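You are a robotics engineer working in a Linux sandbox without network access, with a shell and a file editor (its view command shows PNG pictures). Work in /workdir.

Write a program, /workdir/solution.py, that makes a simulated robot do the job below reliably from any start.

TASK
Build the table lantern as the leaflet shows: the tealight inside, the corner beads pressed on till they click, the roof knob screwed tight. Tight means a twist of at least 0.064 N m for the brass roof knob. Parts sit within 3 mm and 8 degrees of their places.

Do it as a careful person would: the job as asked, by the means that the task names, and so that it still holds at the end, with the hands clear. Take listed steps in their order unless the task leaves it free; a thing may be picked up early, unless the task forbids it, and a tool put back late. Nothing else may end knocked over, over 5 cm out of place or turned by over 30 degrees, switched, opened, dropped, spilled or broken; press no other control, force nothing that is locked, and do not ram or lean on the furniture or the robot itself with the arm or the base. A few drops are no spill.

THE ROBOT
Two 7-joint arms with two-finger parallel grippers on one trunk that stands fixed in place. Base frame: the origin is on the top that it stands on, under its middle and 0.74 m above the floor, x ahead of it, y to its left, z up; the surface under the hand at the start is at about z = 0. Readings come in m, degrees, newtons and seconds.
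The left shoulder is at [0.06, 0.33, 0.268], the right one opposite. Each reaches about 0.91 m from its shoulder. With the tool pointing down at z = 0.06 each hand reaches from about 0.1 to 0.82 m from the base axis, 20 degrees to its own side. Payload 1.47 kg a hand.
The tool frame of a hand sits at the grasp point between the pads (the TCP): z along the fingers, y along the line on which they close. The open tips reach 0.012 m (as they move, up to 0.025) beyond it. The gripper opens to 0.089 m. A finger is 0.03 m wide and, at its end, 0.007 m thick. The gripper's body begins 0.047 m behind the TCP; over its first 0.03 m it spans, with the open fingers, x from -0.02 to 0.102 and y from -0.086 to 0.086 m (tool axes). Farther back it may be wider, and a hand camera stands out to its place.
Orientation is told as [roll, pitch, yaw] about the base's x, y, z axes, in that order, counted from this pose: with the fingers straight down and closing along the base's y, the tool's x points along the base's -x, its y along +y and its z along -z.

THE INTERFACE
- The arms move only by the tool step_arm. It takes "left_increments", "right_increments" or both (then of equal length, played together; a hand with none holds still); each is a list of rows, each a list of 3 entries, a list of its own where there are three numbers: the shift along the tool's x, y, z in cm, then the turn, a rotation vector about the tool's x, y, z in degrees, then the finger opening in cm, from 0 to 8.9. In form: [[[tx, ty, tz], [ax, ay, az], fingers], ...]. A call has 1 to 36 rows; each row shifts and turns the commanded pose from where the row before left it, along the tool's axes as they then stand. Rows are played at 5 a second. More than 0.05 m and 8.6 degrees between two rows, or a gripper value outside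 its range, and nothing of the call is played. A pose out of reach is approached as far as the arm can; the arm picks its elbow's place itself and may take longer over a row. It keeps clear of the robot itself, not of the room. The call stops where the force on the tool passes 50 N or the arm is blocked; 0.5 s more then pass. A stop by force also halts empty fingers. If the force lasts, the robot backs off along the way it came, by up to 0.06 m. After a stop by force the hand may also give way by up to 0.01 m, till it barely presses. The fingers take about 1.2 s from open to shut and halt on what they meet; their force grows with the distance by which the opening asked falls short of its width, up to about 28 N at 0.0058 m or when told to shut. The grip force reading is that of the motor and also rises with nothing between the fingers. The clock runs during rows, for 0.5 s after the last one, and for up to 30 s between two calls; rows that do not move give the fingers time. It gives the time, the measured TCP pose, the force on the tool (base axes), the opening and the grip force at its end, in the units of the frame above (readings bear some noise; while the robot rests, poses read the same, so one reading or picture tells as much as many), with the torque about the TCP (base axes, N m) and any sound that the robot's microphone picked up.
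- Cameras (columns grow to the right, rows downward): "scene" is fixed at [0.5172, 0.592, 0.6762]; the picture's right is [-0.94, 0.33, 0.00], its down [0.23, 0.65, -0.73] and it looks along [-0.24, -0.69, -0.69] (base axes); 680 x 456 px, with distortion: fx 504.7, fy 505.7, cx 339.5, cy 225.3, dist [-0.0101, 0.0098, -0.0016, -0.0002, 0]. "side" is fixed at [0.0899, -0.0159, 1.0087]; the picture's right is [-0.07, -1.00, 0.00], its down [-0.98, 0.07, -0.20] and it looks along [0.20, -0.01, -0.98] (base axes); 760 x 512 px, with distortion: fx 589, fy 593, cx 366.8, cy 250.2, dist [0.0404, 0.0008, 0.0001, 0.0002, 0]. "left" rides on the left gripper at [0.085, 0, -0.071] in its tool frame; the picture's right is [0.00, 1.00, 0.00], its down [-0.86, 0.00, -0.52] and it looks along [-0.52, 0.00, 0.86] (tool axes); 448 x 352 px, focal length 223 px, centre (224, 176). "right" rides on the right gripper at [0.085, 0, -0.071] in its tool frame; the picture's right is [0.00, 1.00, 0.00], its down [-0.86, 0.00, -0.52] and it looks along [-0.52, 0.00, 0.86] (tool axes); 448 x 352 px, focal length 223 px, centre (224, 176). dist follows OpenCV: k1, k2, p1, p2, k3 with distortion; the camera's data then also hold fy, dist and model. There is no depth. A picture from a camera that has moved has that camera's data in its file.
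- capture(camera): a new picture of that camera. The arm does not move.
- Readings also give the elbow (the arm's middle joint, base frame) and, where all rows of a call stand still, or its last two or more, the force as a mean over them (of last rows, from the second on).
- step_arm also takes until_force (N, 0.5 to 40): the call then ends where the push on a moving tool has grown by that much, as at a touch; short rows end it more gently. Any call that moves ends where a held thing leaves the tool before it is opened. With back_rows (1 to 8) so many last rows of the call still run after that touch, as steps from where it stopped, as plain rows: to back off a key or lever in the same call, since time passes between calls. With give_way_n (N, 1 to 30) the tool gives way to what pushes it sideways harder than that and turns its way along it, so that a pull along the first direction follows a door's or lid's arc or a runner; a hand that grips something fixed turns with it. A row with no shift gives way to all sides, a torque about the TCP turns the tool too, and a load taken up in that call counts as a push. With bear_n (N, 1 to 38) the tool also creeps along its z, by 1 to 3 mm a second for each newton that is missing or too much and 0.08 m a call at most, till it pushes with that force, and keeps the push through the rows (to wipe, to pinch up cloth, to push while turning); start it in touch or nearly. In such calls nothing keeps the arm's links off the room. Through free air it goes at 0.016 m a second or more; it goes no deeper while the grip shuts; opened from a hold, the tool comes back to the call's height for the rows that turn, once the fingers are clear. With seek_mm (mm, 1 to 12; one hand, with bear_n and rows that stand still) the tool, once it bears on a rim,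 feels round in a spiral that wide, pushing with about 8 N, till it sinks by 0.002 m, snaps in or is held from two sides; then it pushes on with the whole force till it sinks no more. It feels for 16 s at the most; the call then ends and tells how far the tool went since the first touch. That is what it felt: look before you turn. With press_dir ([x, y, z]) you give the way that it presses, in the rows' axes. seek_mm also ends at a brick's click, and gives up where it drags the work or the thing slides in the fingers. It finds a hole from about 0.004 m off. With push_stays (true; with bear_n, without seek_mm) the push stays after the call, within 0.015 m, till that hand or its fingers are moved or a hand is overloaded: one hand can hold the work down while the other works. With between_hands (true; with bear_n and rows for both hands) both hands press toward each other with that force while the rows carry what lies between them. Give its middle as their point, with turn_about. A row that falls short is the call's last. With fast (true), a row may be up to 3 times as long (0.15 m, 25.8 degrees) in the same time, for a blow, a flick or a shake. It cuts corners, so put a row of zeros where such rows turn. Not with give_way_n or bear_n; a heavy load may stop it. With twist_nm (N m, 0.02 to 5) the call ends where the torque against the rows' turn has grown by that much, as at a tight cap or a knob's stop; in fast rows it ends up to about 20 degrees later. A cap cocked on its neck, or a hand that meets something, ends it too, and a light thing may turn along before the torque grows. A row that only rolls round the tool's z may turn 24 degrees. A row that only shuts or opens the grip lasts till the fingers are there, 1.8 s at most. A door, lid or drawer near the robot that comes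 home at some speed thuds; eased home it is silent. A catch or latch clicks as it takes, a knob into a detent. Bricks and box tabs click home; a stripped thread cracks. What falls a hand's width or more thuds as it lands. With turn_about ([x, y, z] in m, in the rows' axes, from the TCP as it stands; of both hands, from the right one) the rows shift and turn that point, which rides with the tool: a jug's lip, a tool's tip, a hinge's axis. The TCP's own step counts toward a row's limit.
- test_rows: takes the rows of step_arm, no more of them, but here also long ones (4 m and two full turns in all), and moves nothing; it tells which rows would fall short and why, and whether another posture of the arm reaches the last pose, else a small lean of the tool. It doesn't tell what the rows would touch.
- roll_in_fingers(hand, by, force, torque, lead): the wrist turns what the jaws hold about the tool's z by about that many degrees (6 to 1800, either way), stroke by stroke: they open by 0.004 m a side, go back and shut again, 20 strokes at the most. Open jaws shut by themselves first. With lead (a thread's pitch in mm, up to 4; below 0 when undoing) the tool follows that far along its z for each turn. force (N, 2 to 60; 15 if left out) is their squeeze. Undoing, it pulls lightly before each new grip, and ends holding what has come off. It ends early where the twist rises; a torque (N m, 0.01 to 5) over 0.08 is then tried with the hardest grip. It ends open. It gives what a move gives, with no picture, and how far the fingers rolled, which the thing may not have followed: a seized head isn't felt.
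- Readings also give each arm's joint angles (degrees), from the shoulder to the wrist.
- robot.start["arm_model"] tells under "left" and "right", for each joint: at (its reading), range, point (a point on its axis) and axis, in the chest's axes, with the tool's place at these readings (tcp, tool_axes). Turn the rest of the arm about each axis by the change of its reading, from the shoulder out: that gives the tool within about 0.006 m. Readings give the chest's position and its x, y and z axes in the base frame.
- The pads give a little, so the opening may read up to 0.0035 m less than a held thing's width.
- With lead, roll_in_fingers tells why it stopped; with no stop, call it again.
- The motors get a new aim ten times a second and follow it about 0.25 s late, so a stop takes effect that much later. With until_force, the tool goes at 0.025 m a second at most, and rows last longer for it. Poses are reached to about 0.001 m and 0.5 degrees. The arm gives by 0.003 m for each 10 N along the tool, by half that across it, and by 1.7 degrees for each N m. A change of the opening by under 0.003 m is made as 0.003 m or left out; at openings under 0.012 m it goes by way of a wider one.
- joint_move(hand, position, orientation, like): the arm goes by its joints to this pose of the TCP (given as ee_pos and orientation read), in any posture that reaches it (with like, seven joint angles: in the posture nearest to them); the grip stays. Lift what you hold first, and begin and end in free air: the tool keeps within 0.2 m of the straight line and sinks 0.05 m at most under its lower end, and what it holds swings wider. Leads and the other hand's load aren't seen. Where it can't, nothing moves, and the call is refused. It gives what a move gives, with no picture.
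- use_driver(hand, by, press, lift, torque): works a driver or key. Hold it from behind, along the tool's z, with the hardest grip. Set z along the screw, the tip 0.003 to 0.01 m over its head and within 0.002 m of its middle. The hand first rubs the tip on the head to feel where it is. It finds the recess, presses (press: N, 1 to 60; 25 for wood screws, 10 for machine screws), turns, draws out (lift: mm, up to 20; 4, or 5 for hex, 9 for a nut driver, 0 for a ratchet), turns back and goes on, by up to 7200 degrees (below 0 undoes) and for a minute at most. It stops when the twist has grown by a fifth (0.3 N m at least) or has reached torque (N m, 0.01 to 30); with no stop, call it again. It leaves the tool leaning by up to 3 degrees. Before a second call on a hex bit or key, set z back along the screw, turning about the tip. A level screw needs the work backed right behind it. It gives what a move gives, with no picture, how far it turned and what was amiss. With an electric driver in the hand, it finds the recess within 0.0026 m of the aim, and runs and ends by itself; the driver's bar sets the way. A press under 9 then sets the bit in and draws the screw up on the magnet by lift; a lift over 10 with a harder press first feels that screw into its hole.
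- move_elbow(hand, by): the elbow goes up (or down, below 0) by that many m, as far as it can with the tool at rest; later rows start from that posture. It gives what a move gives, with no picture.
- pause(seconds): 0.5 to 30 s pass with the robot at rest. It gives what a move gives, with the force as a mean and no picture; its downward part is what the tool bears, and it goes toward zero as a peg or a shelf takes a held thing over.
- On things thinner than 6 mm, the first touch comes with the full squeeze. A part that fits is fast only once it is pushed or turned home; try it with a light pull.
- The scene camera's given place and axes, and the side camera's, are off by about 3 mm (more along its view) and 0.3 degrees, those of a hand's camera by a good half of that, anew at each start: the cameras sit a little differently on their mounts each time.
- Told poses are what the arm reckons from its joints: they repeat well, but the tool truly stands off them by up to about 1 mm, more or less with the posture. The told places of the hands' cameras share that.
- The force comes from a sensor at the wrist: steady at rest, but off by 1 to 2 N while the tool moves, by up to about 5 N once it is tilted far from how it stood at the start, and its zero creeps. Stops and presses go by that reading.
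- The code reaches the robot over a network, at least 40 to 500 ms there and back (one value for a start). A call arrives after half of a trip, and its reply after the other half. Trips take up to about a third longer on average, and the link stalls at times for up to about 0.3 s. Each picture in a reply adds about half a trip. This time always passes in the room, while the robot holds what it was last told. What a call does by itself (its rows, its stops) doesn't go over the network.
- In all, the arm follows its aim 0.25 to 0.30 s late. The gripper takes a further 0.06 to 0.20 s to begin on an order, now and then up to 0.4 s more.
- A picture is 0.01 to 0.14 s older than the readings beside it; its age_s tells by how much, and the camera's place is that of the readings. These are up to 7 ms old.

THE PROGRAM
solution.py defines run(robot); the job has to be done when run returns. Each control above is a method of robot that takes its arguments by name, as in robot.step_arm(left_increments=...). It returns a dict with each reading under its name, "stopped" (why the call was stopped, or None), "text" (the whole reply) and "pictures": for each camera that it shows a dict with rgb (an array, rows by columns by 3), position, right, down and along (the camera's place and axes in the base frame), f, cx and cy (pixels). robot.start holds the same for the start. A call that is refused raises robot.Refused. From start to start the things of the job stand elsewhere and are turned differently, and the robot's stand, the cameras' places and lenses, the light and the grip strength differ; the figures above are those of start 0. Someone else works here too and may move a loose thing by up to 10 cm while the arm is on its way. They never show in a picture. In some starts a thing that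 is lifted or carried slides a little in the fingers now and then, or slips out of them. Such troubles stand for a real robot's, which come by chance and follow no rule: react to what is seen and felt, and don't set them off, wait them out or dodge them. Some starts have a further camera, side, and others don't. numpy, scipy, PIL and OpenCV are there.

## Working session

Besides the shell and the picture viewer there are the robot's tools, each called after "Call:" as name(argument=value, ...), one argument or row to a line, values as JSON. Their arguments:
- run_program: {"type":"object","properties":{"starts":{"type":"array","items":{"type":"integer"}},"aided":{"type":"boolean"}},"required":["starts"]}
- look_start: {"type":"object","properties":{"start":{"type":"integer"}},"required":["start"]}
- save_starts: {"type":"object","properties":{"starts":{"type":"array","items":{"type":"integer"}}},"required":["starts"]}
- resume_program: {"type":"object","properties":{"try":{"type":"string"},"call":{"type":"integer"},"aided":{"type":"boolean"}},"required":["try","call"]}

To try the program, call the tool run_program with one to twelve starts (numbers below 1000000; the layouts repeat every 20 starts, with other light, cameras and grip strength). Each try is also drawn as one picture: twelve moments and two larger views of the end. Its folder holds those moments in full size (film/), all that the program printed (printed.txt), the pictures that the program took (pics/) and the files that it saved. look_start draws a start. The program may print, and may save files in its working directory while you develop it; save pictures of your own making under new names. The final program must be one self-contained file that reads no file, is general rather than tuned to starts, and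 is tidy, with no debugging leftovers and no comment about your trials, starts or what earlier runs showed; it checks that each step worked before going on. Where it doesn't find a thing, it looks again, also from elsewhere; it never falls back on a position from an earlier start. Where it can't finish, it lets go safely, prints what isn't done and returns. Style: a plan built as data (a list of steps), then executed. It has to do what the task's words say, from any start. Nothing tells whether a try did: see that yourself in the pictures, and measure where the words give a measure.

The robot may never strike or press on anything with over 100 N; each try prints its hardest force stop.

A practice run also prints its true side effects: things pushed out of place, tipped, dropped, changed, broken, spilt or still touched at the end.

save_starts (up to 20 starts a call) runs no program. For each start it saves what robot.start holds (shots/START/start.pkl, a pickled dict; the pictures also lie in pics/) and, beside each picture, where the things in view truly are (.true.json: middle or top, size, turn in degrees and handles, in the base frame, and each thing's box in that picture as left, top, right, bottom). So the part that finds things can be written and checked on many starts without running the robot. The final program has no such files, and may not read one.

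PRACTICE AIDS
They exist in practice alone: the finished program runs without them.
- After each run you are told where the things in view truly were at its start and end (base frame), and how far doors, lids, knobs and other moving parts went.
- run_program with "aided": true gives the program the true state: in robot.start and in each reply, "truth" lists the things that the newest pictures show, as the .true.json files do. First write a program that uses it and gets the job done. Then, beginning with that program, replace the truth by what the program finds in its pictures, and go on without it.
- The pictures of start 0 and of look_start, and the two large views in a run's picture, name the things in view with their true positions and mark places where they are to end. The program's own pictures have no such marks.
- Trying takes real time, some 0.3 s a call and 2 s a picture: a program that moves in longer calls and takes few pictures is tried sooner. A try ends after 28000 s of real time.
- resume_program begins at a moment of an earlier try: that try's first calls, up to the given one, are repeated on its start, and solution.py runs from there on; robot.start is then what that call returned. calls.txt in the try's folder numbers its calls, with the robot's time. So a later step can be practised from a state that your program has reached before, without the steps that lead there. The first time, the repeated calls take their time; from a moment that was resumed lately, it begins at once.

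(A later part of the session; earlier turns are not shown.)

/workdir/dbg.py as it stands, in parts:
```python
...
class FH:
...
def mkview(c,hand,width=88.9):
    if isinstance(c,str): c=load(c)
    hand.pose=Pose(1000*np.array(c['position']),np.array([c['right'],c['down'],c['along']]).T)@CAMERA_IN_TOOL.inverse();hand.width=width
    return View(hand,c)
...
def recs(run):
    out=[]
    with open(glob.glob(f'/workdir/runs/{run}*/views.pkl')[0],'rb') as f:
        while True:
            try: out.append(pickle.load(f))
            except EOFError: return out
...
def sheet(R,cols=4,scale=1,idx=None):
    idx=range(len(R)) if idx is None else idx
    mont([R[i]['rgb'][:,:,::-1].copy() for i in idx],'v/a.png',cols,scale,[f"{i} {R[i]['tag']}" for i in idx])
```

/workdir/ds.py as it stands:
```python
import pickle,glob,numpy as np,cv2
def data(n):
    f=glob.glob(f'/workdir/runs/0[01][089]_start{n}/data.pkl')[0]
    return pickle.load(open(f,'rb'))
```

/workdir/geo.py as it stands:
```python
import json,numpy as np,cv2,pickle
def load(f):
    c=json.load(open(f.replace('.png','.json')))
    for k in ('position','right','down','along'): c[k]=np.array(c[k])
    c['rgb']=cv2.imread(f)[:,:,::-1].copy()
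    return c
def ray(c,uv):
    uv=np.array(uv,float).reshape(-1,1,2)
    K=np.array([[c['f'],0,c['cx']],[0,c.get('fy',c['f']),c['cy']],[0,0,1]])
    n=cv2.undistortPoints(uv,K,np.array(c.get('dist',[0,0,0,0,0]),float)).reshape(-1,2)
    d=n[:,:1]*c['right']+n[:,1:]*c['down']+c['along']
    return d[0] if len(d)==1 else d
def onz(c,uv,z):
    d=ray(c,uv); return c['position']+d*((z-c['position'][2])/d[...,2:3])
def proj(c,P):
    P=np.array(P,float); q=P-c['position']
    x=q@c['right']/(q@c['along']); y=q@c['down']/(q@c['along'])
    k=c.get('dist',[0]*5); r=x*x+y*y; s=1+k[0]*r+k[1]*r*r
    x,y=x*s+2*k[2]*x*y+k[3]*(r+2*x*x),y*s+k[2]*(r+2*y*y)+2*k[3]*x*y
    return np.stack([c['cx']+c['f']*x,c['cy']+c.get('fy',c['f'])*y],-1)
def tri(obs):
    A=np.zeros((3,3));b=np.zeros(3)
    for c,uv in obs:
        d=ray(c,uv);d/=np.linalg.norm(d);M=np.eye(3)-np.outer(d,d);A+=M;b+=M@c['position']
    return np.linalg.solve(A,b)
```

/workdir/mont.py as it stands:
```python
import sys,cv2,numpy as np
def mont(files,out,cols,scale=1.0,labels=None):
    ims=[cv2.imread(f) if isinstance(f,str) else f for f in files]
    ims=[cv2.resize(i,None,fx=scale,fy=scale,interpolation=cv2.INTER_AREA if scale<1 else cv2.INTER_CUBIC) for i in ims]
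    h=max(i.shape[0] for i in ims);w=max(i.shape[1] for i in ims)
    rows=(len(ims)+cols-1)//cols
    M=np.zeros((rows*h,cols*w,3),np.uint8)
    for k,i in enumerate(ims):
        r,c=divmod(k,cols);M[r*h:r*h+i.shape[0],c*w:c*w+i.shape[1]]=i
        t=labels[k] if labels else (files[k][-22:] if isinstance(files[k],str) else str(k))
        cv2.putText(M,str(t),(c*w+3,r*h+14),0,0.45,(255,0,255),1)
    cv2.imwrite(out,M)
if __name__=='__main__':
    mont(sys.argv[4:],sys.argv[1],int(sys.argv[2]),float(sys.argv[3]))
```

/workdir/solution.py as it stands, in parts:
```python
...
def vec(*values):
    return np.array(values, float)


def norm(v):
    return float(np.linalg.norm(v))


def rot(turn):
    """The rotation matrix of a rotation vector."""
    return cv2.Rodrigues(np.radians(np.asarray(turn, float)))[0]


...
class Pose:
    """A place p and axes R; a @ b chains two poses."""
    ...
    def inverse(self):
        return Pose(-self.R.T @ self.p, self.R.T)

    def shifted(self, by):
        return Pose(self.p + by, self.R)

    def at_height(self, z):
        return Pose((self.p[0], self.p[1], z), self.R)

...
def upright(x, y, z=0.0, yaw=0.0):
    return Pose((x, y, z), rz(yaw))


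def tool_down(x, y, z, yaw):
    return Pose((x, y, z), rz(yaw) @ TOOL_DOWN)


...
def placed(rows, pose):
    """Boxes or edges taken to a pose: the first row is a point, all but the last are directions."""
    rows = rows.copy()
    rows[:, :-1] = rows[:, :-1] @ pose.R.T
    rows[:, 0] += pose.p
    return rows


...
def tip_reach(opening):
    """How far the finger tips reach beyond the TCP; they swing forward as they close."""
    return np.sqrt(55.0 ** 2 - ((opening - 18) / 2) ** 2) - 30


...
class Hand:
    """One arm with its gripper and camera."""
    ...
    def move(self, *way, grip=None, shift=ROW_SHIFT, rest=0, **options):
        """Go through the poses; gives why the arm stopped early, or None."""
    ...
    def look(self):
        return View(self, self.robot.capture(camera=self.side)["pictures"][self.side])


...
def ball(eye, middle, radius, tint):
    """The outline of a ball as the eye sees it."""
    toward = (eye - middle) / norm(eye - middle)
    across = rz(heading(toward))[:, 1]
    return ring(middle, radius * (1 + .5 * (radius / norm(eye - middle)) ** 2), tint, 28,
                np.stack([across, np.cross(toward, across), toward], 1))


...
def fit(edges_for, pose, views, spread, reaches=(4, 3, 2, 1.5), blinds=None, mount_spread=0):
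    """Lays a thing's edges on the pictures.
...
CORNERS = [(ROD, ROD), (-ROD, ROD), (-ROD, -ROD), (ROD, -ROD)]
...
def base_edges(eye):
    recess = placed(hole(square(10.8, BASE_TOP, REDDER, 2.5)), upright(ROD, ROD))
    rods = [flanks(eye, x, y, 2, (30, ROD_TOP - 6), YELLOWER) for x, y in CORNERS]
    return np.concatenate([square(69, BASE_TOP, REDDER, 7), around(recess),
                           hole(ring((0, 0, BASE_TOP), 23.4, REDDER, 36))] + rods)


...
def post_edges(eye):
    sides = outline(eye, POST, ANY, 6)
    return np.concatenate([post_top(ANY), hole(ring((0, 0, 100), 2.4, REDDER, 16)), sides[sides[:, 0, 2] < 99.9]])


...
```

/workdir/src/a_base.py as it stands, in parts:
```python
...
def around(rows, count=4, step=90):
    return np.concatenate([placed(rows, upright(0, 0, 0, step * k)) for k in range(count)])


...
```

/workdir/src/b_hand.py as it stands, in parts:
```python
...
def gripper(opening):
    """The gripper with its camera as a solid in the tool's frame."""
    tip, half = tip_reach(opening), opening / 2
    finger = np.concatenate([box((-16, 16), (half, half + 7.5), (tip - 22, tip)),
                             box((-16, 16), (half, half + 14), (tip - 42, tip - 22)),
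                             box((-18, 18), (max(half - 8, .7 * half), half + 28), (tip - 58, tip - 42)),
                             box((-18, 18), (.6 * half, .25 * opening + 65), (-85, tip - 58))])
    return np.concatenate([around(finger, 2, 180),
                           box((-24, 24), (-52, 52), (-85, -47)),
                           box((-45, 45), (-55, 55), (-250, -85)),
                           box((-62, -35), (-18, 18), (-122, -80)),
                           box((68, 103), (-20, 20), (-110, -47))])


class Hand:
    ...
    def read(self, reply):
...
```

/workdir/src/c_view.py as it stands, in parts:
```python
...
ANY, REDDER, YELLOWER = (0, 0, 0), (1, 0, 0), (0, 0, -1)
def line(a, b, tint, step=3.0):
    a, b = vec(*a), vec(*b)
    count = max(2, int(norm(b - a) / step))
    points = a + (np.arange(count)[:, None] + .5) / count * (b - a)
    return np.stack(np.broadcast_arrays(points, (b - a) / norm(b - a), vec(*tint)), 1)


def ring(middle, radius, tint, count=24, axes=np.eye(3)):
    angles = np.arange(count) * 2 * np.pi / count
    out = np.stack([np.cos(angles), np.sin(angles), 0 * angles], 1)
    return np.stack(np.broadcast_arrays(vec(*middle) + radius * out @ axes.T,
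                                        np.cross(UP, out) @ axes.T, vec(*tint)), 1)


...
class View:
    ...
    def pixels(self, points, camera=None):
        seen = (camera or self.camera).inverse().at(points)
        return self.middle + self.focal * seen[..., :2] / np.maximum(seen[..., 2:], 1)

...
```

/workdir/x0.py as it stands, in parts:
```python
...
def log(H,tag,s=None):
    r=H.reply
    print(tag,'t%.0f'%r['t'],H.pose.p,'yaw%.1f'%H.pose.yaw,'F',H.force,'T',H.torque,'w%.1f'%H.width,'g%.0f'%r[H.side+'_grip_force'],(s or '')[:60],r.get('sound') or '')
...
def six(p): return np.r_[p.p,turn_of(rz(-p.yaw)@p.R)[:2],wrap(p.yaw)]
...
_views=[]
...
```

View /workdir/v/a.png

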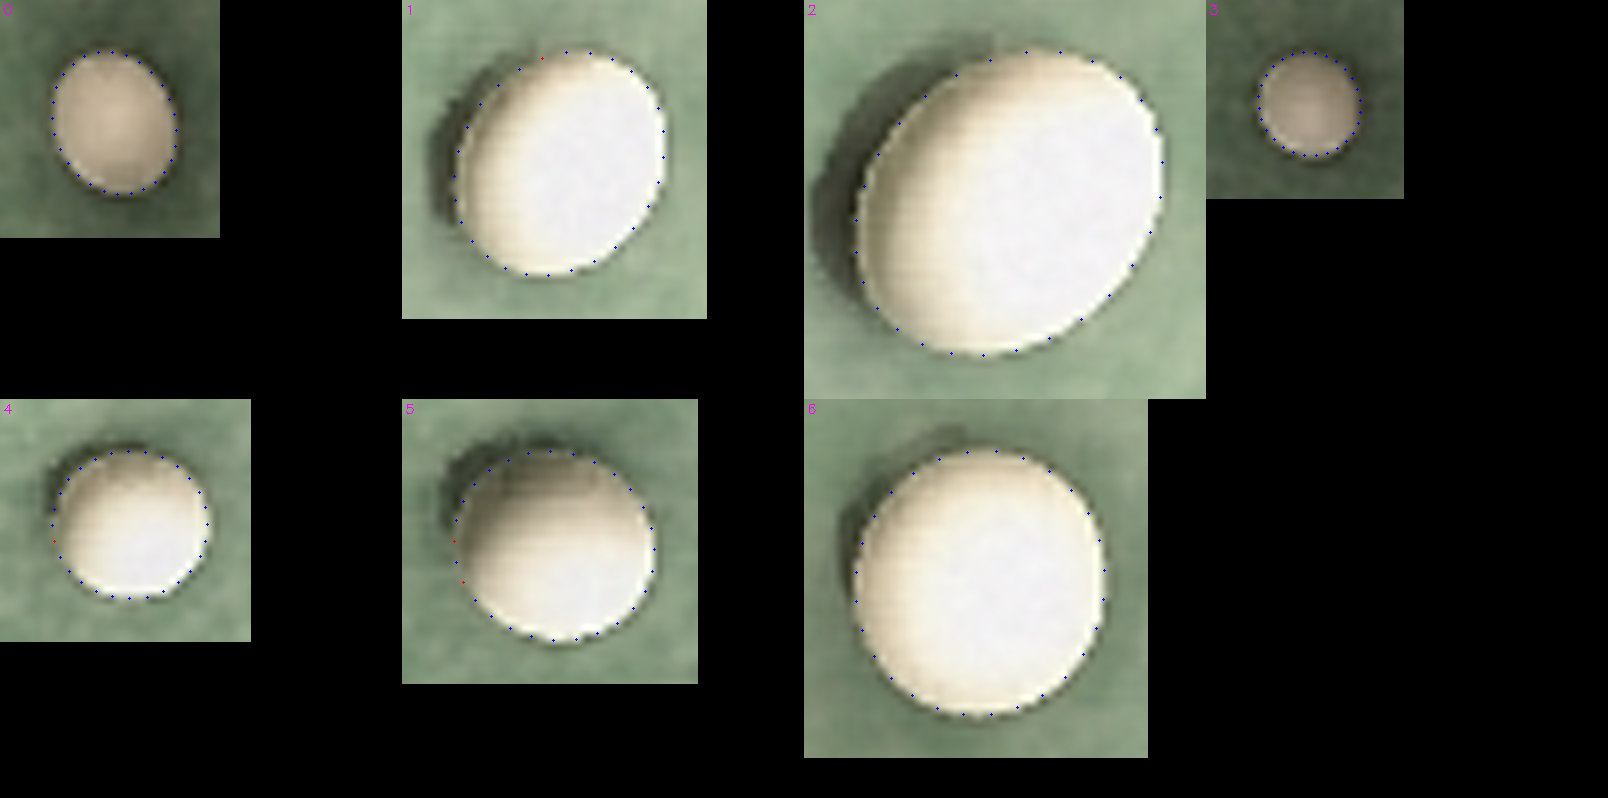

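```bash
cd /workdir && cat >> x0.py <<'EOF'
seats=[upright(*CORNERS[c],14,90*c) for c in range(4)]
def lan(eye): return np.concatenate([base_edges(eye)]+[placed(post_edges(s.inverse().at(eye)),s) for s in seats])
def bead_edges(eye): return ball(eye,vec(0,0,7),8.5,(.5,0,.5))
def extra(H): return ' | '.join(l for l in H.reply['text'].split('\n') if not l.startswith(('left','right','chest','t:')))
EOF
cat > e11.py <<'EOF'
def run(robot):
    L,R=Hand(robot,'left'),Hand(robot,'right');R.mount=vec(0.45,0.15,0.08,-0.04,0.04,0.02);L.mount=vec(-0.7,1.7,-2.1,-0.11,0.05,0.03)
    L.move(L.aim.at_height(230),tool_down(319,32,230,95),grip=36)
    fr,q=fit(frame_edges,upright(318.5,32,114,4.7),[L.look('frame')],(3,3,.3,0,0,3),(6,4,3,2,1.5));print(six(fr),q)
    for c,(x,y),d in ((0,(495.2,-26.8),0),(1,(447,-48.7),1.5),(2,(433.4,49.2),3)):
        g=tool_down(x,y,26.5,95)
        L.move(L.aim.at_height(200),g.at_height(200),g.at_height(60),grip=30)
        b,q=fit(bead_edges,upright(x,y),[L.look('bead')],(2,2,.1,0,0,0),(5,3,2,1.5));print(b.p,q)
        g=tool_down(b.p[0],b.p[1],26.5,95);s=L.move(g,until_force=4);log(L,'at',s);L.move(grip=0);log(L,'shut');off=L.pose.inverse()@upright(b.p[0],b.p[1],0,5)
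        L.move(L.aim.at_height(200));v=L.look('up')
        p,q=fit(bead_edges,v.tool@off,[v],(2,2,2,0,0,0),(6,4,3,2,1.5));print('inhand',six((v.tool@off).inverse()@p),q)
        def at(z,dx=0): return fr@upright(CORNERS[c][0]+dx,CORNERS[c][1],z-114)@off.inverse()
        def rel(): return (fr.inverse()@L.pose@off).p-[*CORNERS[c],-114]
        L.move(at(170),at(136,d));L.look('over')
        s=L.move(at(120,d),until_force=3,shift=4);print('touch',rel(),L.force,extra(L)[:30])
        if d==3:
            L.move(L.aim.shifted((0,0,5)),at(136));s=L.move(at(120),until_force=3,shift=4);print('touch',rel(),L.force,extra(L)[:30])
        for F in (6,10,15,20,28,35):
            s=L.move(L.aim.shifted((0,0,-12)),until_force=F,shift=2);print(F,rel(),L.force,L.width,extra(L).replace('the force on the tool changed by as much as was asked; the commanded pose now lies on the row\'s line, as far along as the tool got',''),[k for k in L.reply if 'sound' in k])
            if 'click' in L.reply['text']:break
        L.move(grip=30);L.move(L.aim.at_height(200));L.look('done')
EOF
cat src/[a-d]_*.py x0.py e11.py > solution.py
```

```text
(no output)
```

Call:
resume_program(
  try="014_start0",
  call=174,
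  aided=true,
)

```text
start 0: the program ran to its end; ended at 314 s after 58 calls; force stops 2, the hardest at 73 N; side effects: none; picture: runs/015_start0/film.png
truly, at the start (base frame, m): lantern base middle [0.319, 0.032, 0.066], turned -86.0 degrees; brass tealight dish middle [0.204, -0.095, 0.007], turned -164.0 degrees; tealight middle [0.352, -0.096, 0.009], turned 9.0 degrees; grooved post middle [0.478, 0.272, 0.062], turned 95.0 degrees; grooved post middle [0.483, 0.219, 0.062], turned -175.0 degrees; grooved post middle [0.487, 0.165, 0.062], turned 95.0 degrees; grooved post middle [0.492, 0.111, 0.062], turned -175.0 degrees; red window panel middle [0.494, -0.157, 0.052], turned -90.0 degrees; yellow window panel middle [0.414, -0.273, 0.052], turned -90.0 degrees; green window panel middle [0.494, -0.273, 0.052], turned -90.0 degrees; blue window panel middle [0.414, -0.157, 0.052], turned -90.0 degrees; square frame middle [0.31, 0.222, 0.019], turned -84.0 degrees; copper roof middle [0.226, -0.233, 0.029], turned 30.0 degrees; white corner bead middle [0.499, 0.033, 0.008], turned 75.0 degrees; white corner bead middle [0.447, -0.049, 0.008], turned -39.0 degrees; white corner bead middle [0.189, 0.039, 0.008], turned 111.0 degrees
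truly, at the end (base frame, m): lantern base middle [0.325, 0.028, 0.066], turned -86.0 degrees; brass tealight dish middle [0.204, -0.095, 0.007], turned -164.0 degrees; tealight middle [0.352, -0.096, 0.009], turned 9.0 degrees; grooved post middle [0.372, 0.081, 0.064], turned -175.0 degrees; grooved post middle [0.272, 0.075, 0.064], turned -86.0 degrees; grooved post middle [0.379, -0.018, 0.064], turned 92.0 degrees; grooved post middle [0.278, -0.025, 0.064], turned 3.0 degrees; red window panel middle [0.493, -0.157, 0.052], turned -90.0 degrees; yellow window panel middle [0.414, -0.273, 0.052], turned -90.0 degrees; green window panel middle [0.494, -0.273, 0.052], turned -90.0 degrees; blue window panel middle [0.322, 0.078, 0.066], turned 4.0 degrees; square frame middle [0.325, 0.028, 0.119], turned -86.0 degrees; copper roof middle [0.226, -0.233, 0.029], turned 30.0 degrees; white corner bead middle [0.494, -0.057, 0.008], turned 84.0 degrees; white corner bead middle [0.427, 0.067, 0.007], turned -94.0 degrees; white corner bead middle [0.189, 0.039, 0.008], turned 111.0 degrees
5  0.1  0.7] T [-0.02 -0.06  0.01] w0.0 g22  
inhand [0. 0. 0. 0. 0. 0.] 0.0
touch [ -0.03  -1.34 122.46] [0.  0.2 0.8] stopped in row 5 (left hand): 
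6 [  0.15  -1.56 122.46] [0.4 0.  0.8] 0.0 stopped in row 3 (left hand):  []
10 [  0.15  -1.56 122.46] [0.3 0.3 0.8] 0.0 stopped in row 4 (left hand):  []
15 [  0.2   -1.66 122.46] [0.3 0.2 1.4] 0.0 stopped in row 5 (left hand):  []
20 [  0.51  -1.58 122.46] [-0.6  0.4  1.8] 0.0 stopped in row 6 (left hand):  []
28 [  2.    -3.12 122.16] [-5.8  4.  23.2] 0.0  []
35 [  4.94  -4.71 122.17] [-8.7  9.7 44.3] 0.0  []
[447.03 -48.79  -0.  ] 1.0
at t270 [446.8 -47.6  26.5] yaw-265.3 F [-0.6  0.1  0.5] T [-0.02 -0.06  0.  ] w30.0 g0  
shut t271 [445.7 -47.1  26.5] yaw-265.3 F [-0.3  0.   0.5] T [-0.01 -0.03  0.  ] w16.3 g28  
inhand [-2.24  0.42  0.29  0.    0.    0.  ] 0.6086956521739131
touch [  2.33   0.13 131.86] [-0.4 -0.1  0.9] stopped in row 4 (left hand): 
6 [  2.52   0.06 131.45] [0.  0.2 0.4] 16.299999999999997 stopped in row 3 (left hand):  []
10 [  2.76  -0.66 130.55] [0.1 0.7 0.1] 16.299999999999997 stopped in row 5 (left hand):  []
15 [  3.08  -1.11 127.18] [ 0.4 -0.5  0.6] 16.1 stopped in row 6 (left hand):  []
20 [  3.4   -1.25 121.66] [-3.4  2.3 13. ] 15.6  []
28 [  5.3   -3.68 121.29] [-7.4  7.7 35.2] 15.6  []
35 [  5.69  -4.31 121.49] [-1.   0.7  3.1] 15.6 stops so far: 1, the hardest at 53 N | stopped in row 5 (left hand): the force on the tool passed its limit at 53 N (the readings are from after the stop); the commanded pose is now the measured one []
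[433.63  49.22   0.  ] 1.0
at t291 [437.5  48.2  87.8] yaw-265.0 F [0.3 0.2 1. ] T [-0.04  0.04 -0.01] w29.5 g0 stopped in row 1 (left hand): the force on the tool changed  
shut t293 [437.3  48.1  88. ] yaw-265.0 F [-0.2  0.2  0.6] T [-0.04  0.    0.  ] w0.0 g23  
inhand [0.56 0.   0.09 0.   0.   0.  ] 0.25
touch [  3.16  -0.69 119.56] [-0.3  0.3  0.5] stops so far: 2, the hardest a
touch [ -0.11  -0.11 119.36] [-0.1  0.1  0.5] stops so far: 2, the hardest a
6 [  0.08  -0.18 107.76] [0.  0.1 0.7] 0.0 stops so far: 2, the hardest at 73 N []
10 [ 0.15 -0.64 95.16] [0.4 0.3 0.9] 0.0 stops so far: 2, the hardest at 73 N []
15 [ 0.26 -0.55 83.96] [-0.2  0.1  0.8] 0.0 stops so far: 2, the hardest at 73 N []
20 [ 0.04 -0.73 71.56] [0.2 0.4 0.3] 0.0 stops so far: 2, the hardest at 73 N []
28 [ 0.93 -1.98 68.04] [-3.4  3.8 16.3] 0.0 stops so far: 2, the hardest at 73 N []
35 [ 1.84 -7.3  68.22] [-8.5  5.5 36.5] 0.0 stops so far: 2, the hardest at 73 N []
```

```bash
cd /workdir && head -6 runs/015_start0/printed.txt | cut -c1-220; python3 -c "
exec(open('dbg.py').read())
R=recs('015');print(len(R));sheet(R,4,1,range(1,13))"
```

```text
[318.03  32.18 114.14   0.     0.     4.75] 0.9704797047970479
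[495.2 -26.8   0. ] 0.0
at t246 [495.7 -26.3  33.6] yaw-265.0 F [-0.3  0.2  0.3] T [-0.02 -0.03  0.  ] w30.0 g0 stopped in row 1 (left hand): the force on the tool changed  
shut t247 [495.6 -26.3  33.5] yaw-265.0 F [-0.5  0.1  0.7] T [-0.02 -0.06  0.01] w0.0 g22  
inhand [0. 0. 0. 0. 0. 0.] 0.0
touch [ -0.03  -1.34 122.46] [0.  0.2 0.8] stopped in row 5 (left hand): 
13
```

View /workdir/v/a.png

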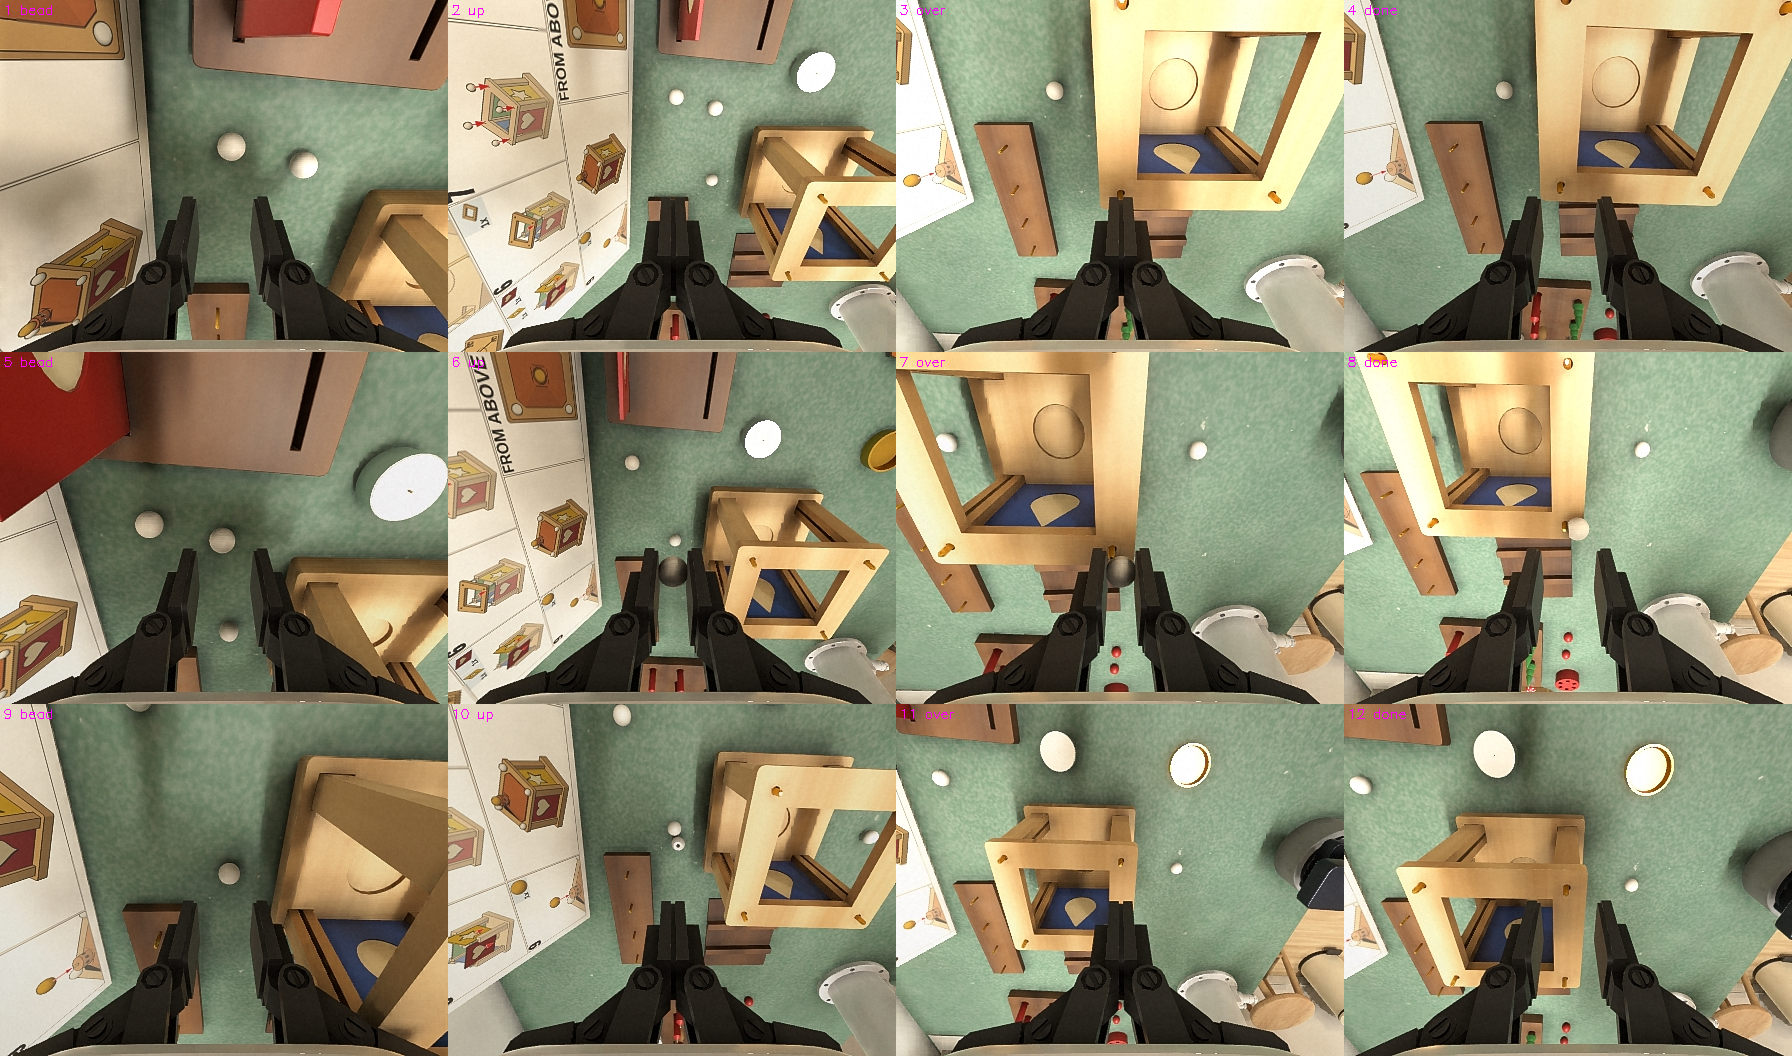

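```bash
cd /workdir
sed -i 's/box((68, 103), (-20, 20), (-110, -47))/box((68, 103), (-20, 20), (-110, -58))/' src/b_hand.py
cat >> x0.py <<'EOF'
def near_truth(H,name,xy):
    T=[vec(*t['centre'])*1000 for t in _views[-1]['truth'] if name in t['name']]
    return min(T,key=lambda p:norm(p[:2]-xy[:2]))
def brief(H): return extra(H).replace('the force on the tool changed by as much as was asked; the commanded pose now lies on the row\'s line, as far along as the tool got','TOUCH')
EOF
cat > e11.py <<'EOF'
def run(robot):
    L,R=Hand(robot,'left'),Hand(robot,'right');R.mount=vec(0.45,0.15,0.08,-0.04,0.04,0.02);L.mount=vec(-0.7,1.7,-2.1,-0.11,0.05,0.03)
    for c,xy,yaw,d in ((0,vec(495,-27),5,0),(1,vec(189,39),5,1.5)):
        L.move(L.aim.at_height(230),tool_down(319,32,230,5),grip=30)
        fr,q=fit(frame_edges,upright(318.5,32,114,4.7),[L.look('frame')],(3,3,.3,0,0,3),(6,4,3,2,1.5));print(six(fr),q)
        for k in range(4):
            L.move(L.aim.at_height(180),tool_down(*xy,180,yaw));s=L.move(tool_down(*xy,50,yaw),until_force=4);v=L.look('bead')
            b,q=fit(bead_edges,upright(*xy),[v],(2,2,.1,0,0,0),(5,3,2,1.5));print(b.p,q,bool(s))
            if q>.7:break
            xy=near_truth(L,'bead',xy+(0,-40))[:2]
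        if s or q<.7: return
        g=tool_down(b.p[0],b.p[1],26.5,yaw);s=L.move(g,until_force=4);log(L,'at',s)
        if s:return
        L.move(grip=0);log(L,'shut');off=L.pose.inverse()@upright(b.p[0],b.p[1],0,5)
        if L.width<12:return
        L.move(L.aim.at_height(200));v=L.look('up')
        p,q=fit(bead_edges,v.tool@off,[v],(2,2,2,0,0,0),(6,4,3,2,1.5));print('inhand',six((v.tool@off).inverse()@p),q)
        def at(z,dx=0): return fr@upright(CORNERS[c][0]+dx,CORNERS[c][1],z-114)@off.inverse()
        def rel(): return (fr.inverse()@L.pose@off).p-[*CORNERS[c],-114]
        L.move(at(170),at(136,d));L.look('over')
        s=L.move(at(120,d),until_force=3,shift=4);print('touch',rel(),L.force,brief(L))
        if rel()[2]>130.5:
            L.move(L.aim.shifted((0,0,5)),at(136));s=L.move(at(120),until_force=3,shift=4);print('touch',rel(),L.force,brief(L))
        for F in (6,10,15,20,28,36):
            s=L.move(rest=10,bear_n=F);print(F,'t',L.reply['t'],rel(),L.force,round(L.width,1),brief(L))
            if 'click' in L.reply['text']:print(L.reply.keys());break
        L.look('pressed')
        s=L.move(L.aim.shifted((0,0,4)),until_force=2,shift=2);print('pull',rel(),L.force,brief(L))
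        L.move(grip=30);L.move(L.aim.at_height(200));L.look('done')
EOF
cat src/[a-d]_*.py x0.py e11.py > solution.py
```

```text
(no output)
```

Call:
resume_program(
  try="014_start0",
  call=174,
  aided=true,
)

```text
start 0: the program ran to its end; ended at 324 s after 49 calls; force stops 0; side effects: none; picture: runs/016_start0/film.png
truly, at the start (base frame, m): lantern base middle [0.319, 0.032, 0.066], turned -86.0 degrees; brass tealight dish middle [0.204, -0.095, 0.007], turned -164.0 degrees; tealight middle [0.352, -0.096, 0.009], turned 9.0 degrees; grooved post middle [0.478, 0.272, 0.062], turned 95.0 degrees; grooved post middle [0.483, 0.219, 0.062], turned -175.0 degrees; grooved post middle [0.487, 0.165, 0.062], turned 95.0 degrees; grooved post middle [0.492, 0.111, 0.062], turned -175.0 degrees; red window panel middle [0.494, -0.157, 0.052], turned -90.0 degrees; yellow window panel middle [0.414, -0.273, 0.052], turned -90.0 degrees; green window panel middle [0.494, -0.273, 0.052], turned -90.0 degrees; blue window panel middle [0.414, -0.157, 0.052], turned -90.0 degrees; square frame middle [0.31, 0.222, 0.019], turned -84.0 degrees; copper roof middle [0.226, -0.233, 0.029], turned 30.0 degrees; white corner bead middle [0.499, 0.033, 0.008], turned 75.0 degrees; white corner bead middle [0.447, -0.049, 0.008], turned -39.0 degrees; white corner bead middle [0.189, 0.039, 0.008], turned 111.0 degrees
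truly, at the end (base frame, m): lantern base middle [0.323, 0.028, 0.066], turned -86.0 degrees; brass tealight dish middle [0.204, -0.095, 0.007], turned -164.0 degrees; tealight middle [0.352, -0.096, 0.009], turned 9.0 degrees; grooved post middle [0.369, 0.081, 0.064], turned -175.0 degrees; grooved post middle [0.269, 0.074, 0.064], turned -87.0 degrees; grooved post middle [0.376, -0.018, 0.064], turned 94.0 degrees; grooved post middle [0.276, -0.025, 0.064], turned 3.0 degrees; red window panel middle [0.493, -0.157, 0.052], turned -90.0 degrees; yellow window panel middle [0.414, -0.273, 0.052], turned -90.0 degrees; green window panel middle [0.494, -0.273, 0.052], turned -90.0 degrees; blue window panel middle [0.319, 0.078, 0.066], turned 4.0 degrees; square frame middle [0.322, 0.028, 0.119], turned -86.0 degrees; copper roof middle [0.226, -0.233, 0.029], turned 30.0 degrees; white corner bead middle [0.369, 0.081, 0.132], turned 72.0 degrees; white corner bead middle [0.447, -0.049, 0.008], turned -39.0 degrees; white corner bead middle [0.27, 0.075, 0.131], turned 115.0 degrees
[318.14  32.18 114.32   0.     0.     4.68] 0.9645390070921985
[495. -27.   0.] 0.0 False
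[493.77 -57.56  -0.  ] 1.0 False
at t261 [494.1 -58.   26.5] yaw5.0 F [ 0.2 -0.2  0.5] T [0.03 0.06 0.  ] w30.0 g0  
shut t262 [494.1 -57.9  26.4] yaw5.0 F [ 0.2 -0.1  0.6] T [0.02 0.06 0.  ] w16.3 g28  
inhand [ 1.25 -0.59  0.58  0.    0.    0.  ] 0.52
touch [  0.91  -0.73 129.88] [-0.2  0.3  0.3] stopped in row 4 (left hand): TOUCH
6 t 269.9 [  0.41  -0.79 123.78] [-1.7  2.   5.6] 16.1 
10 t 272.7 [  0.93  -1.13 123.38] [-2.4  3.1 10.6] 15.6 
15 t 275.5 [  1.77  -1.24 121.28] [-2.8  4.  15.3] 15.6 
20 t 278.4 [  1.86  -1.35 121.18] [-4.8  5.6 20.1] 15.6 
28 t 281.2 [  2.63  -1.86 121.28] [-7.6  6.4 29.4] 15.6 
36 t 284.0 [  3.6   -2.88 121.28] [-8.8  8.2 36.9] 15.6 
pull [  3.31  -2.76 121.48] [-0.5  0.4  1.8] stopped in row 2 (left hand): TOUCH
[319.69  30.45 114.29   0.     0.     3.79] 0.9187279151943463
[189.27  39.32   0.  ] 1.0 False
at t298 [188.9  39.2  26.7] yaw4.9 F [-0.3  0.2  0.7] T [-0.04 -0.01  0.01] w29.5 g0  
shut t299 [188.9  39.2  26.8] yaw4.9 F [-0.4  0.1  0.7] T [-0.03 -0.04  0.01] w15.6 g28  
inhand [ 0.9  -0.03  0.17  0.    0.    0.  ] 0.7727272727272727
touch [  2.14  -0.66 124.11] [0.7 0.3 2.1] stopped in row 4 (left hand): TOUCH
6 t 306.5 [  2.29  -0.66 123.51] [ 0.8 -0.8  5.8] 15.6 
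10 t 309.3 [  1.78  -0.79 122.21] [-3.   1.   9.7] 15.6 heard: snap
15 t 312.1 [  1.96  -0.99 121.01] [-3.2  2.6 15.6] 15.6 
20 t 315.0 [  1.96  -1.05 120.91] [-4.7  4.4 20.1] 15.6 
28 t 317.8 [  2.72  -1.75 120.81] [-5.6  7.5 29. ] 15.6 
36 t 320.6 [  3.45  -2.74 120.81] [-7.   7.7 36.2] 15.6 
pull [  3.08  -2.27 120.81] [-0.7  1.1  2.2] stopped in row 2 (left hand): TOUCH
```

```bash
cd /workdir
cat > t6.py <<'EOF'
exec(open('dbg.py').read())
from ds import data
H=FH([0.45,0.15,0.08,-0.04,0.04,0.02]);ims=[]
for n in ('040','050','053','048'):
    v=mkview(f'runs/004_start0/pics/{n}_right.png',H);c=v.pixels(vec(226,-233,25)).astype(int)
    ims.append(cv2.resize(v.image[max(c[1]-75,0):c[1]+75,max(c[0]-80,0):c[0]+80,::-1].astype(np.uint8),None,fx=3,fy=3,interpolation=cv2.INTER_CUBIC))
mont(ims,'v/a.png',4,1)
V=[mkview(f'runs/004_start0/pics/{n}_right.png',H) for n in ('040','050','053','038','045','048','055')]
def eave(z,h=47,c=35): return around(np.concatenate([line((h,-c+1,z),(h,c-1,z),(1,-1,0)),line((h-1,c+1,z),(c+1,h-1,z),(1,-1,0),2)]))
for z in (3,5,7,9):
  for h in (46.5,47):
    p,q=fit(lambda e:eave(z,h),upright(226,-233,0,30),V[:3],(3,3,.01,0,0,3),(6,4,3,2,1.5));print(z,h,six(p),round(q,2))
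for r in (11,12):
    p,q=fit(lambda e:ring((0,0,0),r,ANY),upright(226,-233,49,30),V[:3],(2,2,3,0,0,0),(4,3,2,1.5));print(r,six(p),q)
for r in (9.5,10):
    p,q=fit(lambda e:ball(e,vec(0,0,0),r,(1,0,-1)),upright(*V[6].told.at(vec(4,-32,223.2)/223.2*130)[:2],9),[V[6]],(9,9,.1,0,0,0),(12,8,4,3,2,1.5))
    p,q=fit(lambda e:ball(e,vec(0,0,0),r,(1,0,-1)),p,V,(2,2,2,0,0,0),(4,3,2,1.5));print(r,six(p),q)
EOF
python3 t6.py; tail -2 runs/016_start0/calls.txt
```

```text
3 46.5 [ 226.33 -233.94   -0.      0.      0.     30.14] 0.3
3 47 [ 226.47 -233.88   -0.      0.      0.     30.23] 0.44
5 46.5 [ 226.65 -233.14    0.      0.      0.     30.28] 0.36
5 47 [ 226.65 -233.29    0.      0.      0.     30.18] 0.51
7 46.5 [ 226.72 -232.45    0.      0.      0.     30.27] 0.71
7 47 [ 226.77 -232.57    0.      0.      0.     30.2 ] 0.8
9 46.5 [ 227.66 -232.15   -0.      0.      0.     30.31] 0.63
9 47 [ 227.45 -232.22   -0.      0.      0.     30.11] 0.61
11 [ 225.65 -233.33   50.12    0.      0.     30.  ] 0.4444444444444444
12 [ 226.68 -232.58   50.14    0.      0.     30.  ] 0.8055555555555556
9.5 [ 253.96 -363.67    7.97    0.      0.      0.  ] 0.9761904761904762
10 [ 253.96 -363.73    7.84    0.      0.      0.  ] 0.9285714285714286
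222 324.0 s step_arm
223 324.1 s capture
```

View /workdir/v/a.png

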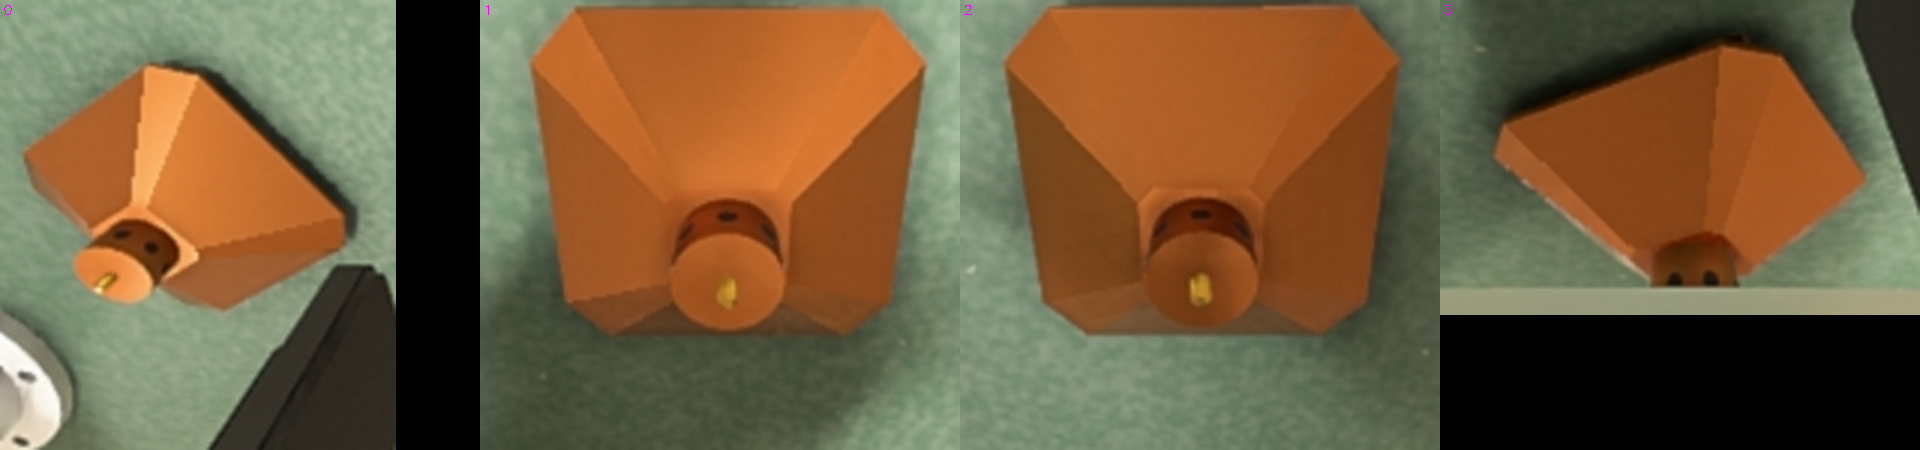

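```bash
cd /workdir && cat >> x0.py <<'EOF'
def roof_edges(eye):
    z,h,c=7.3,47,35
    return np.concatenate([around(np.concatenate([line((h,-c+1,z),(h,c-1,z),(1,-1,0)),line((h-1,c+1,z),(c+1,h-1,z),(1,-1,0),2)])),ring((0,0,50),12,ANY)])
def knob_edges(eye): return ball(eye,vec(0,0,8),9.6,(1,0,-1))
def tilted(p,yaw,t,x0,depth,w): return tool_down(*p,yaw)@Pose((0,0,0),rot((0,t,0)))@Pose((-x0,0,depth-tip_reach(w)))
EOF
cat > e12.py <<'EOF'
def run(robot):
    L,R=Hand(robot,'left'),Hand(robot,'right');R.mount=vec(0.45,0.15,0.08,-0.04,0.04,0.02);L.mount=vec(-0.7,1.7,-2.1,-0.11,0.05,0.03)
    L.move(L.aim.at_height(230),tool_down(319,32,230,5),grip=0)
    fr,q=fit(frame_edges,upright(322,28,114,4),[L.look('frame')],(3,3,.3,0,0,3),(6,4,3,2,1.5));print(six(fr),q)
    for c in (1,0):
        def at(z): return fr@tool_down(*CORNERS[c],z-114+24,0)
        def rel(): return (fr.inverse()@L.pose).p-[*CORNERS[c],-114+24]
        L.move(at(170),at(145));s=L.move(at(130),until_force=3,shift=4);print('touch',rel(),L.force,brief(L))
        for F in (10,20,30,38) if c==0 else (30,):
            s=L.move(rest=8,bear_n=F,give_way_n=2);print(F,'t',L.reply['t'],rel(),six(L.pose)[3:],L.force,brief(L))
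            if 'snap' in L.reply['text']:print(L.reply.keys());break
        L.move(at(145));s=L.move(at(130),until_force=3,shift=4);print('touch',rel(),L.force,brief(L));L.move(at(170))
    L.move(L.aim.at_height(380),tool_down(140,640,380,160))
    R.move(tool_down(319,32,380,-86),tool_down(319,32,230,-86),grip=44)
    fr,q=fit(frame_edges,fr,[R.look('frame')],(3,3,.3,0,0,3),(6,4,3,2,1.5));print(six(fr),q)
    roof=upright(226.7,-232.6,0,30.2)
    def G(dz=0): return tilted(roof.p+(0,0,44+dz),roof.yaw-180,-15,0,3,24)
    for k in range(3):
        R.move(G(200),G(90));s=R.move(G(35),until_force=4);v=R.look('roof');log(R,'hover',s);print(R.joints,R.elbow)
        p,q=fit(roof_edges,roof,[v],(3,3,.1,0,0,3),(6,4,3,2,1.5));print(six(p),q)
        if q>.5: roof=p;break
        t=[t for t in _views[-1]['truth'] if 'roof' in t['name']][0];print(t);roof=upright(t['centre'][0]*1000,t['centre'][1]*1000,0,t['yaw'])
    s=R.move(G(),until_force=4);log(R,'at',s)
    if s:return
    R.move(grip=0);log(R,'shut');off=R.pose.inverse()@roof
    R.move(R.aim.shifted((0,0,190)));log(R,'up');v=R.look('up')
    p,q=fit(roof_edges,v.tool@off,[v],(2,2,2,2,2,2),(8,6,4,3,2,1.5));print('inhand',six((v.tool@off).inverse()@p),q);off=v.tool.inverse()@p
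    def at(dx,dy,z,a=0): return fr@upright(dx,dy,z-114,a)@off.inverse()
    def rel(): return six(fr.inverse()@R.pose@off)+[0,0,114,0,0,0]
    R.move(at(0,0,190),at(0,0,145));R.look('over')
    for dx,dy,a in ((0,0,0),(1,0,0),(0,1.5,0),(2.5,0,0),(0,0,3),(0,0,0)):
        R.move(at(dx,dy,127,a));s=R.move(at(dx,dy,112,a),until_force=3,shift=5);print(rel(),R.force,bool(s))
        if dx or dy or a: R.move(R.aim.shifted((0,0,127-rel()[2])))
    R.move(grip=44);R.move(R.aim.shifted((0,0,50)),tool_down(*fr.p[:2],260,-86));R.look('roofed')
    R.move(tool_down(*fr.p[:2],230,-86));R.look('roofed')
EOF
cat src/[a-d]_*.py x0.py e12.py > solution.py
```

```text
(no output)
```

Call:
resume_program(
  try="016_start0",
  call=223,
  aided=true,
)

```text
start 0: the program ran to its end; ended at 392 s after 48 calls; force stops 0; side effects: none; picture: runs/017_start0/film.png
truly, at the start (base frame, m): lantern base middle [0.319, 0.032, 0.066], turned -86.0 degrees; brass tealight dish middle [0.204, -0.095, 0.007], turned -164.0 degrees; tealight middle [0.352, -0.096, 0.009], turned 9.0 degrees; grooved post middle [0.478, 0.272, 0.062], turned 95.0 degrees; grooved post middle [0.483, 0.219, 0.062], turned -175.0 degrees; grooved post middle [0.487, 0.165, 0.062], turned 95.0 degrees; grooved post middle [0.492, 0.111, 0.062], turned -175.0 degrees; red window panel middle [0.494, -0.157, 0.052], turned -90.0 degrees; yellow window panel middle [0.414, -0.273, 0.052], turned -90.0 degrees; green window panel middle [0.494, -0.273, 0.052], turned -90.0 degrees; blue window panel middle [0.414, -0.157, 0.052], turned -90.0 degrees; square frame middle [0.31, 0.222, 0.019], turned -84.0 degrees; copper roof middle [0.226, -0.233, 0.029], turned 30.0 degrees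; white corner bead middle [0.499, 0.033, 0.008], turned 75.0 degrees; white corner bead middle [0.447, -0.049, 0.008], turned -39.0 degrees; white corner bead middle [0.189, 0.039, 0.008], turned 111.0 degrees
truly, at the end (base frame, m): lantern base middle [0.325, 0.029, 0.066], turned -86.0 degrees; brass tealight dish middle [0.204, -0.095, 0.007], turned -164.0 degrees; tealight middle [0.352, -0.096, 0.009], turned 9.0 degrees; grooved post middle [0.372, 0.082, 0.064], turned -175.0 degrees; grooved post middle [0.272, 0.075, 0.064], turned -86.0 degrees; grooved post middle [0.379, -0.018, 0.064], turned 94.0 degrees; grooved post middle [0.279, -0.025, 0.064], turned 3.0 degrees; red window panel middle [0.493, -0.157, 0.052], turned -90.0 degrees; yellow window panel middle [0.414, -0.273, 0.052], turned -90.0 degrees; green window panel middle [0.494, -0.273, 0.052], turned -90.0 degrees; blue window panel middle [0.321, 0.078, 0.066], turned 4.0 degrees; square frame middle [0.325, 0.028, 0.119], turned -86.0 degrees; copper roof middle [0.324, 0.028, 0.145], turned 4.0 degrees; white corner bead middle [0.372, 0.082, 0.131], turned 72.0 degrees; white corner bead middle [0.447, -0.049, 0.008], turned -39.0 degrees; white corner bead middle [0.272, 0.075, 0.131], turned 116.0 degrees
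[322.18  28.05 114.31   0.     0.     3.87] 0.8836363636363637
touch [  0.55  -0.51 137.89] [-0.1 -0.1  1.3] stopped in row 4 (left hand): TOUCH
30 t 332.1 [  2.04  -2.11 137.49] [ -0.01 179.29   3.99] [-2.5  1.1 30.1] 
touch [  0.63  -0.71 138.09] [-0.6  1.1  2.3] stopped in row 2 (left hand): TOUCH
touch [ -1.18   0.17 139.29] [-0.1 -0.1  1. ] stopped in row 3 (left hand): TOUCH
10 t 340.9 [ -0.21  -0.2  138.79] [ -0.  179.8   4.1] [-1.7  0.6 10.7] 
20 t 343.3 [ -0.31  -0.29 137.49] [ -0.  179.5   4.1] [-2.4  3.  20.7] heard: snap
dict_keys(['stopped', 'text', 't', 'left_ee_pos', 'left_orientation', 'left_force', 'left_mean force', 'left_ft_torque', 'left_width', 'left_grip_force', 'left_joint angles', 'left_elbow', 'right_ee_pos', 'right_orientation', 'right_force', 'right_mean force', 'right_ft_torque', 'right_width', 'right_grip_force', 'right_joint angles', 'right_elbow', "left joints allow a turn about the tool's z of", 'chest position', 'chest axes', 'heard', 'truth', 'pictures'])
touch [ -0.79   0.04 137.89] [-0.7  0.7  2.2] stopped in row 2 (left hand): TOUCH
[324.1   27.56 114.56   0.     0.     4.01] 0.8850574712643678
hover t363 [ 231.7 -229.9  100.5] yaw-149.7 F [-0.1 -0.3  0.3] T [ 0.04 -0.03 -0.01] w43.9 g0  
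[17.0, -32.4, 14.4, 166.3, 8.3, 60.6, -7.0] [ -53.  -350.9  543. ]
[ 226.47 -232.97    0.05    0.      0.     30.12] 0.8714285714285714
at t365 [ 231.4 -230.2   65. ] yaw-149.7 F [-0.3 -0.3  0.3] T [ 0.04 -0.06 -0.01] w43.9 g0  
shut t367 [ 231.4 -230.2   65. ] yaw-149.7 F [-0.2 -0.5  0.5] T [ 0.02 -0.06  0.  ] w24.0 g27  
up t368 [ 230.7 -230.2  255.1] yaw-149.7 F [-0.2 -0.1 -0.6] T [ 0.03 -0.04 -0.02] w24.0 g28  
inhand [ 0.93 -0.52  0.92 -0.02 -0.19 -0.1 ] 0.8125
[  0.63   0.3  116.73  -0.11   0.    -0.06] [-0.2 -0.7  0.2] True
[  1.01   0.21 116.71   0.27  -0.19   0.04] [-0.2 -0.4  0.2] True
[  0.18   0.92 121.83  -0.21   0.    -0.03] [ 0.  -0.5 -0.9] True
[  1.9   -0.01 120.64  -0.21   0.1   -0.03] [ 0.  -0.2 -1.5] True
[  1.35   0.68 122.51   0.47  -0.19   2.78] [ 0.1 -0.6  0.1] True
[  0.74   0.16 116.42  -0.11  -0.1    0.44] [ 0.4 -0.5  0.2] True
```

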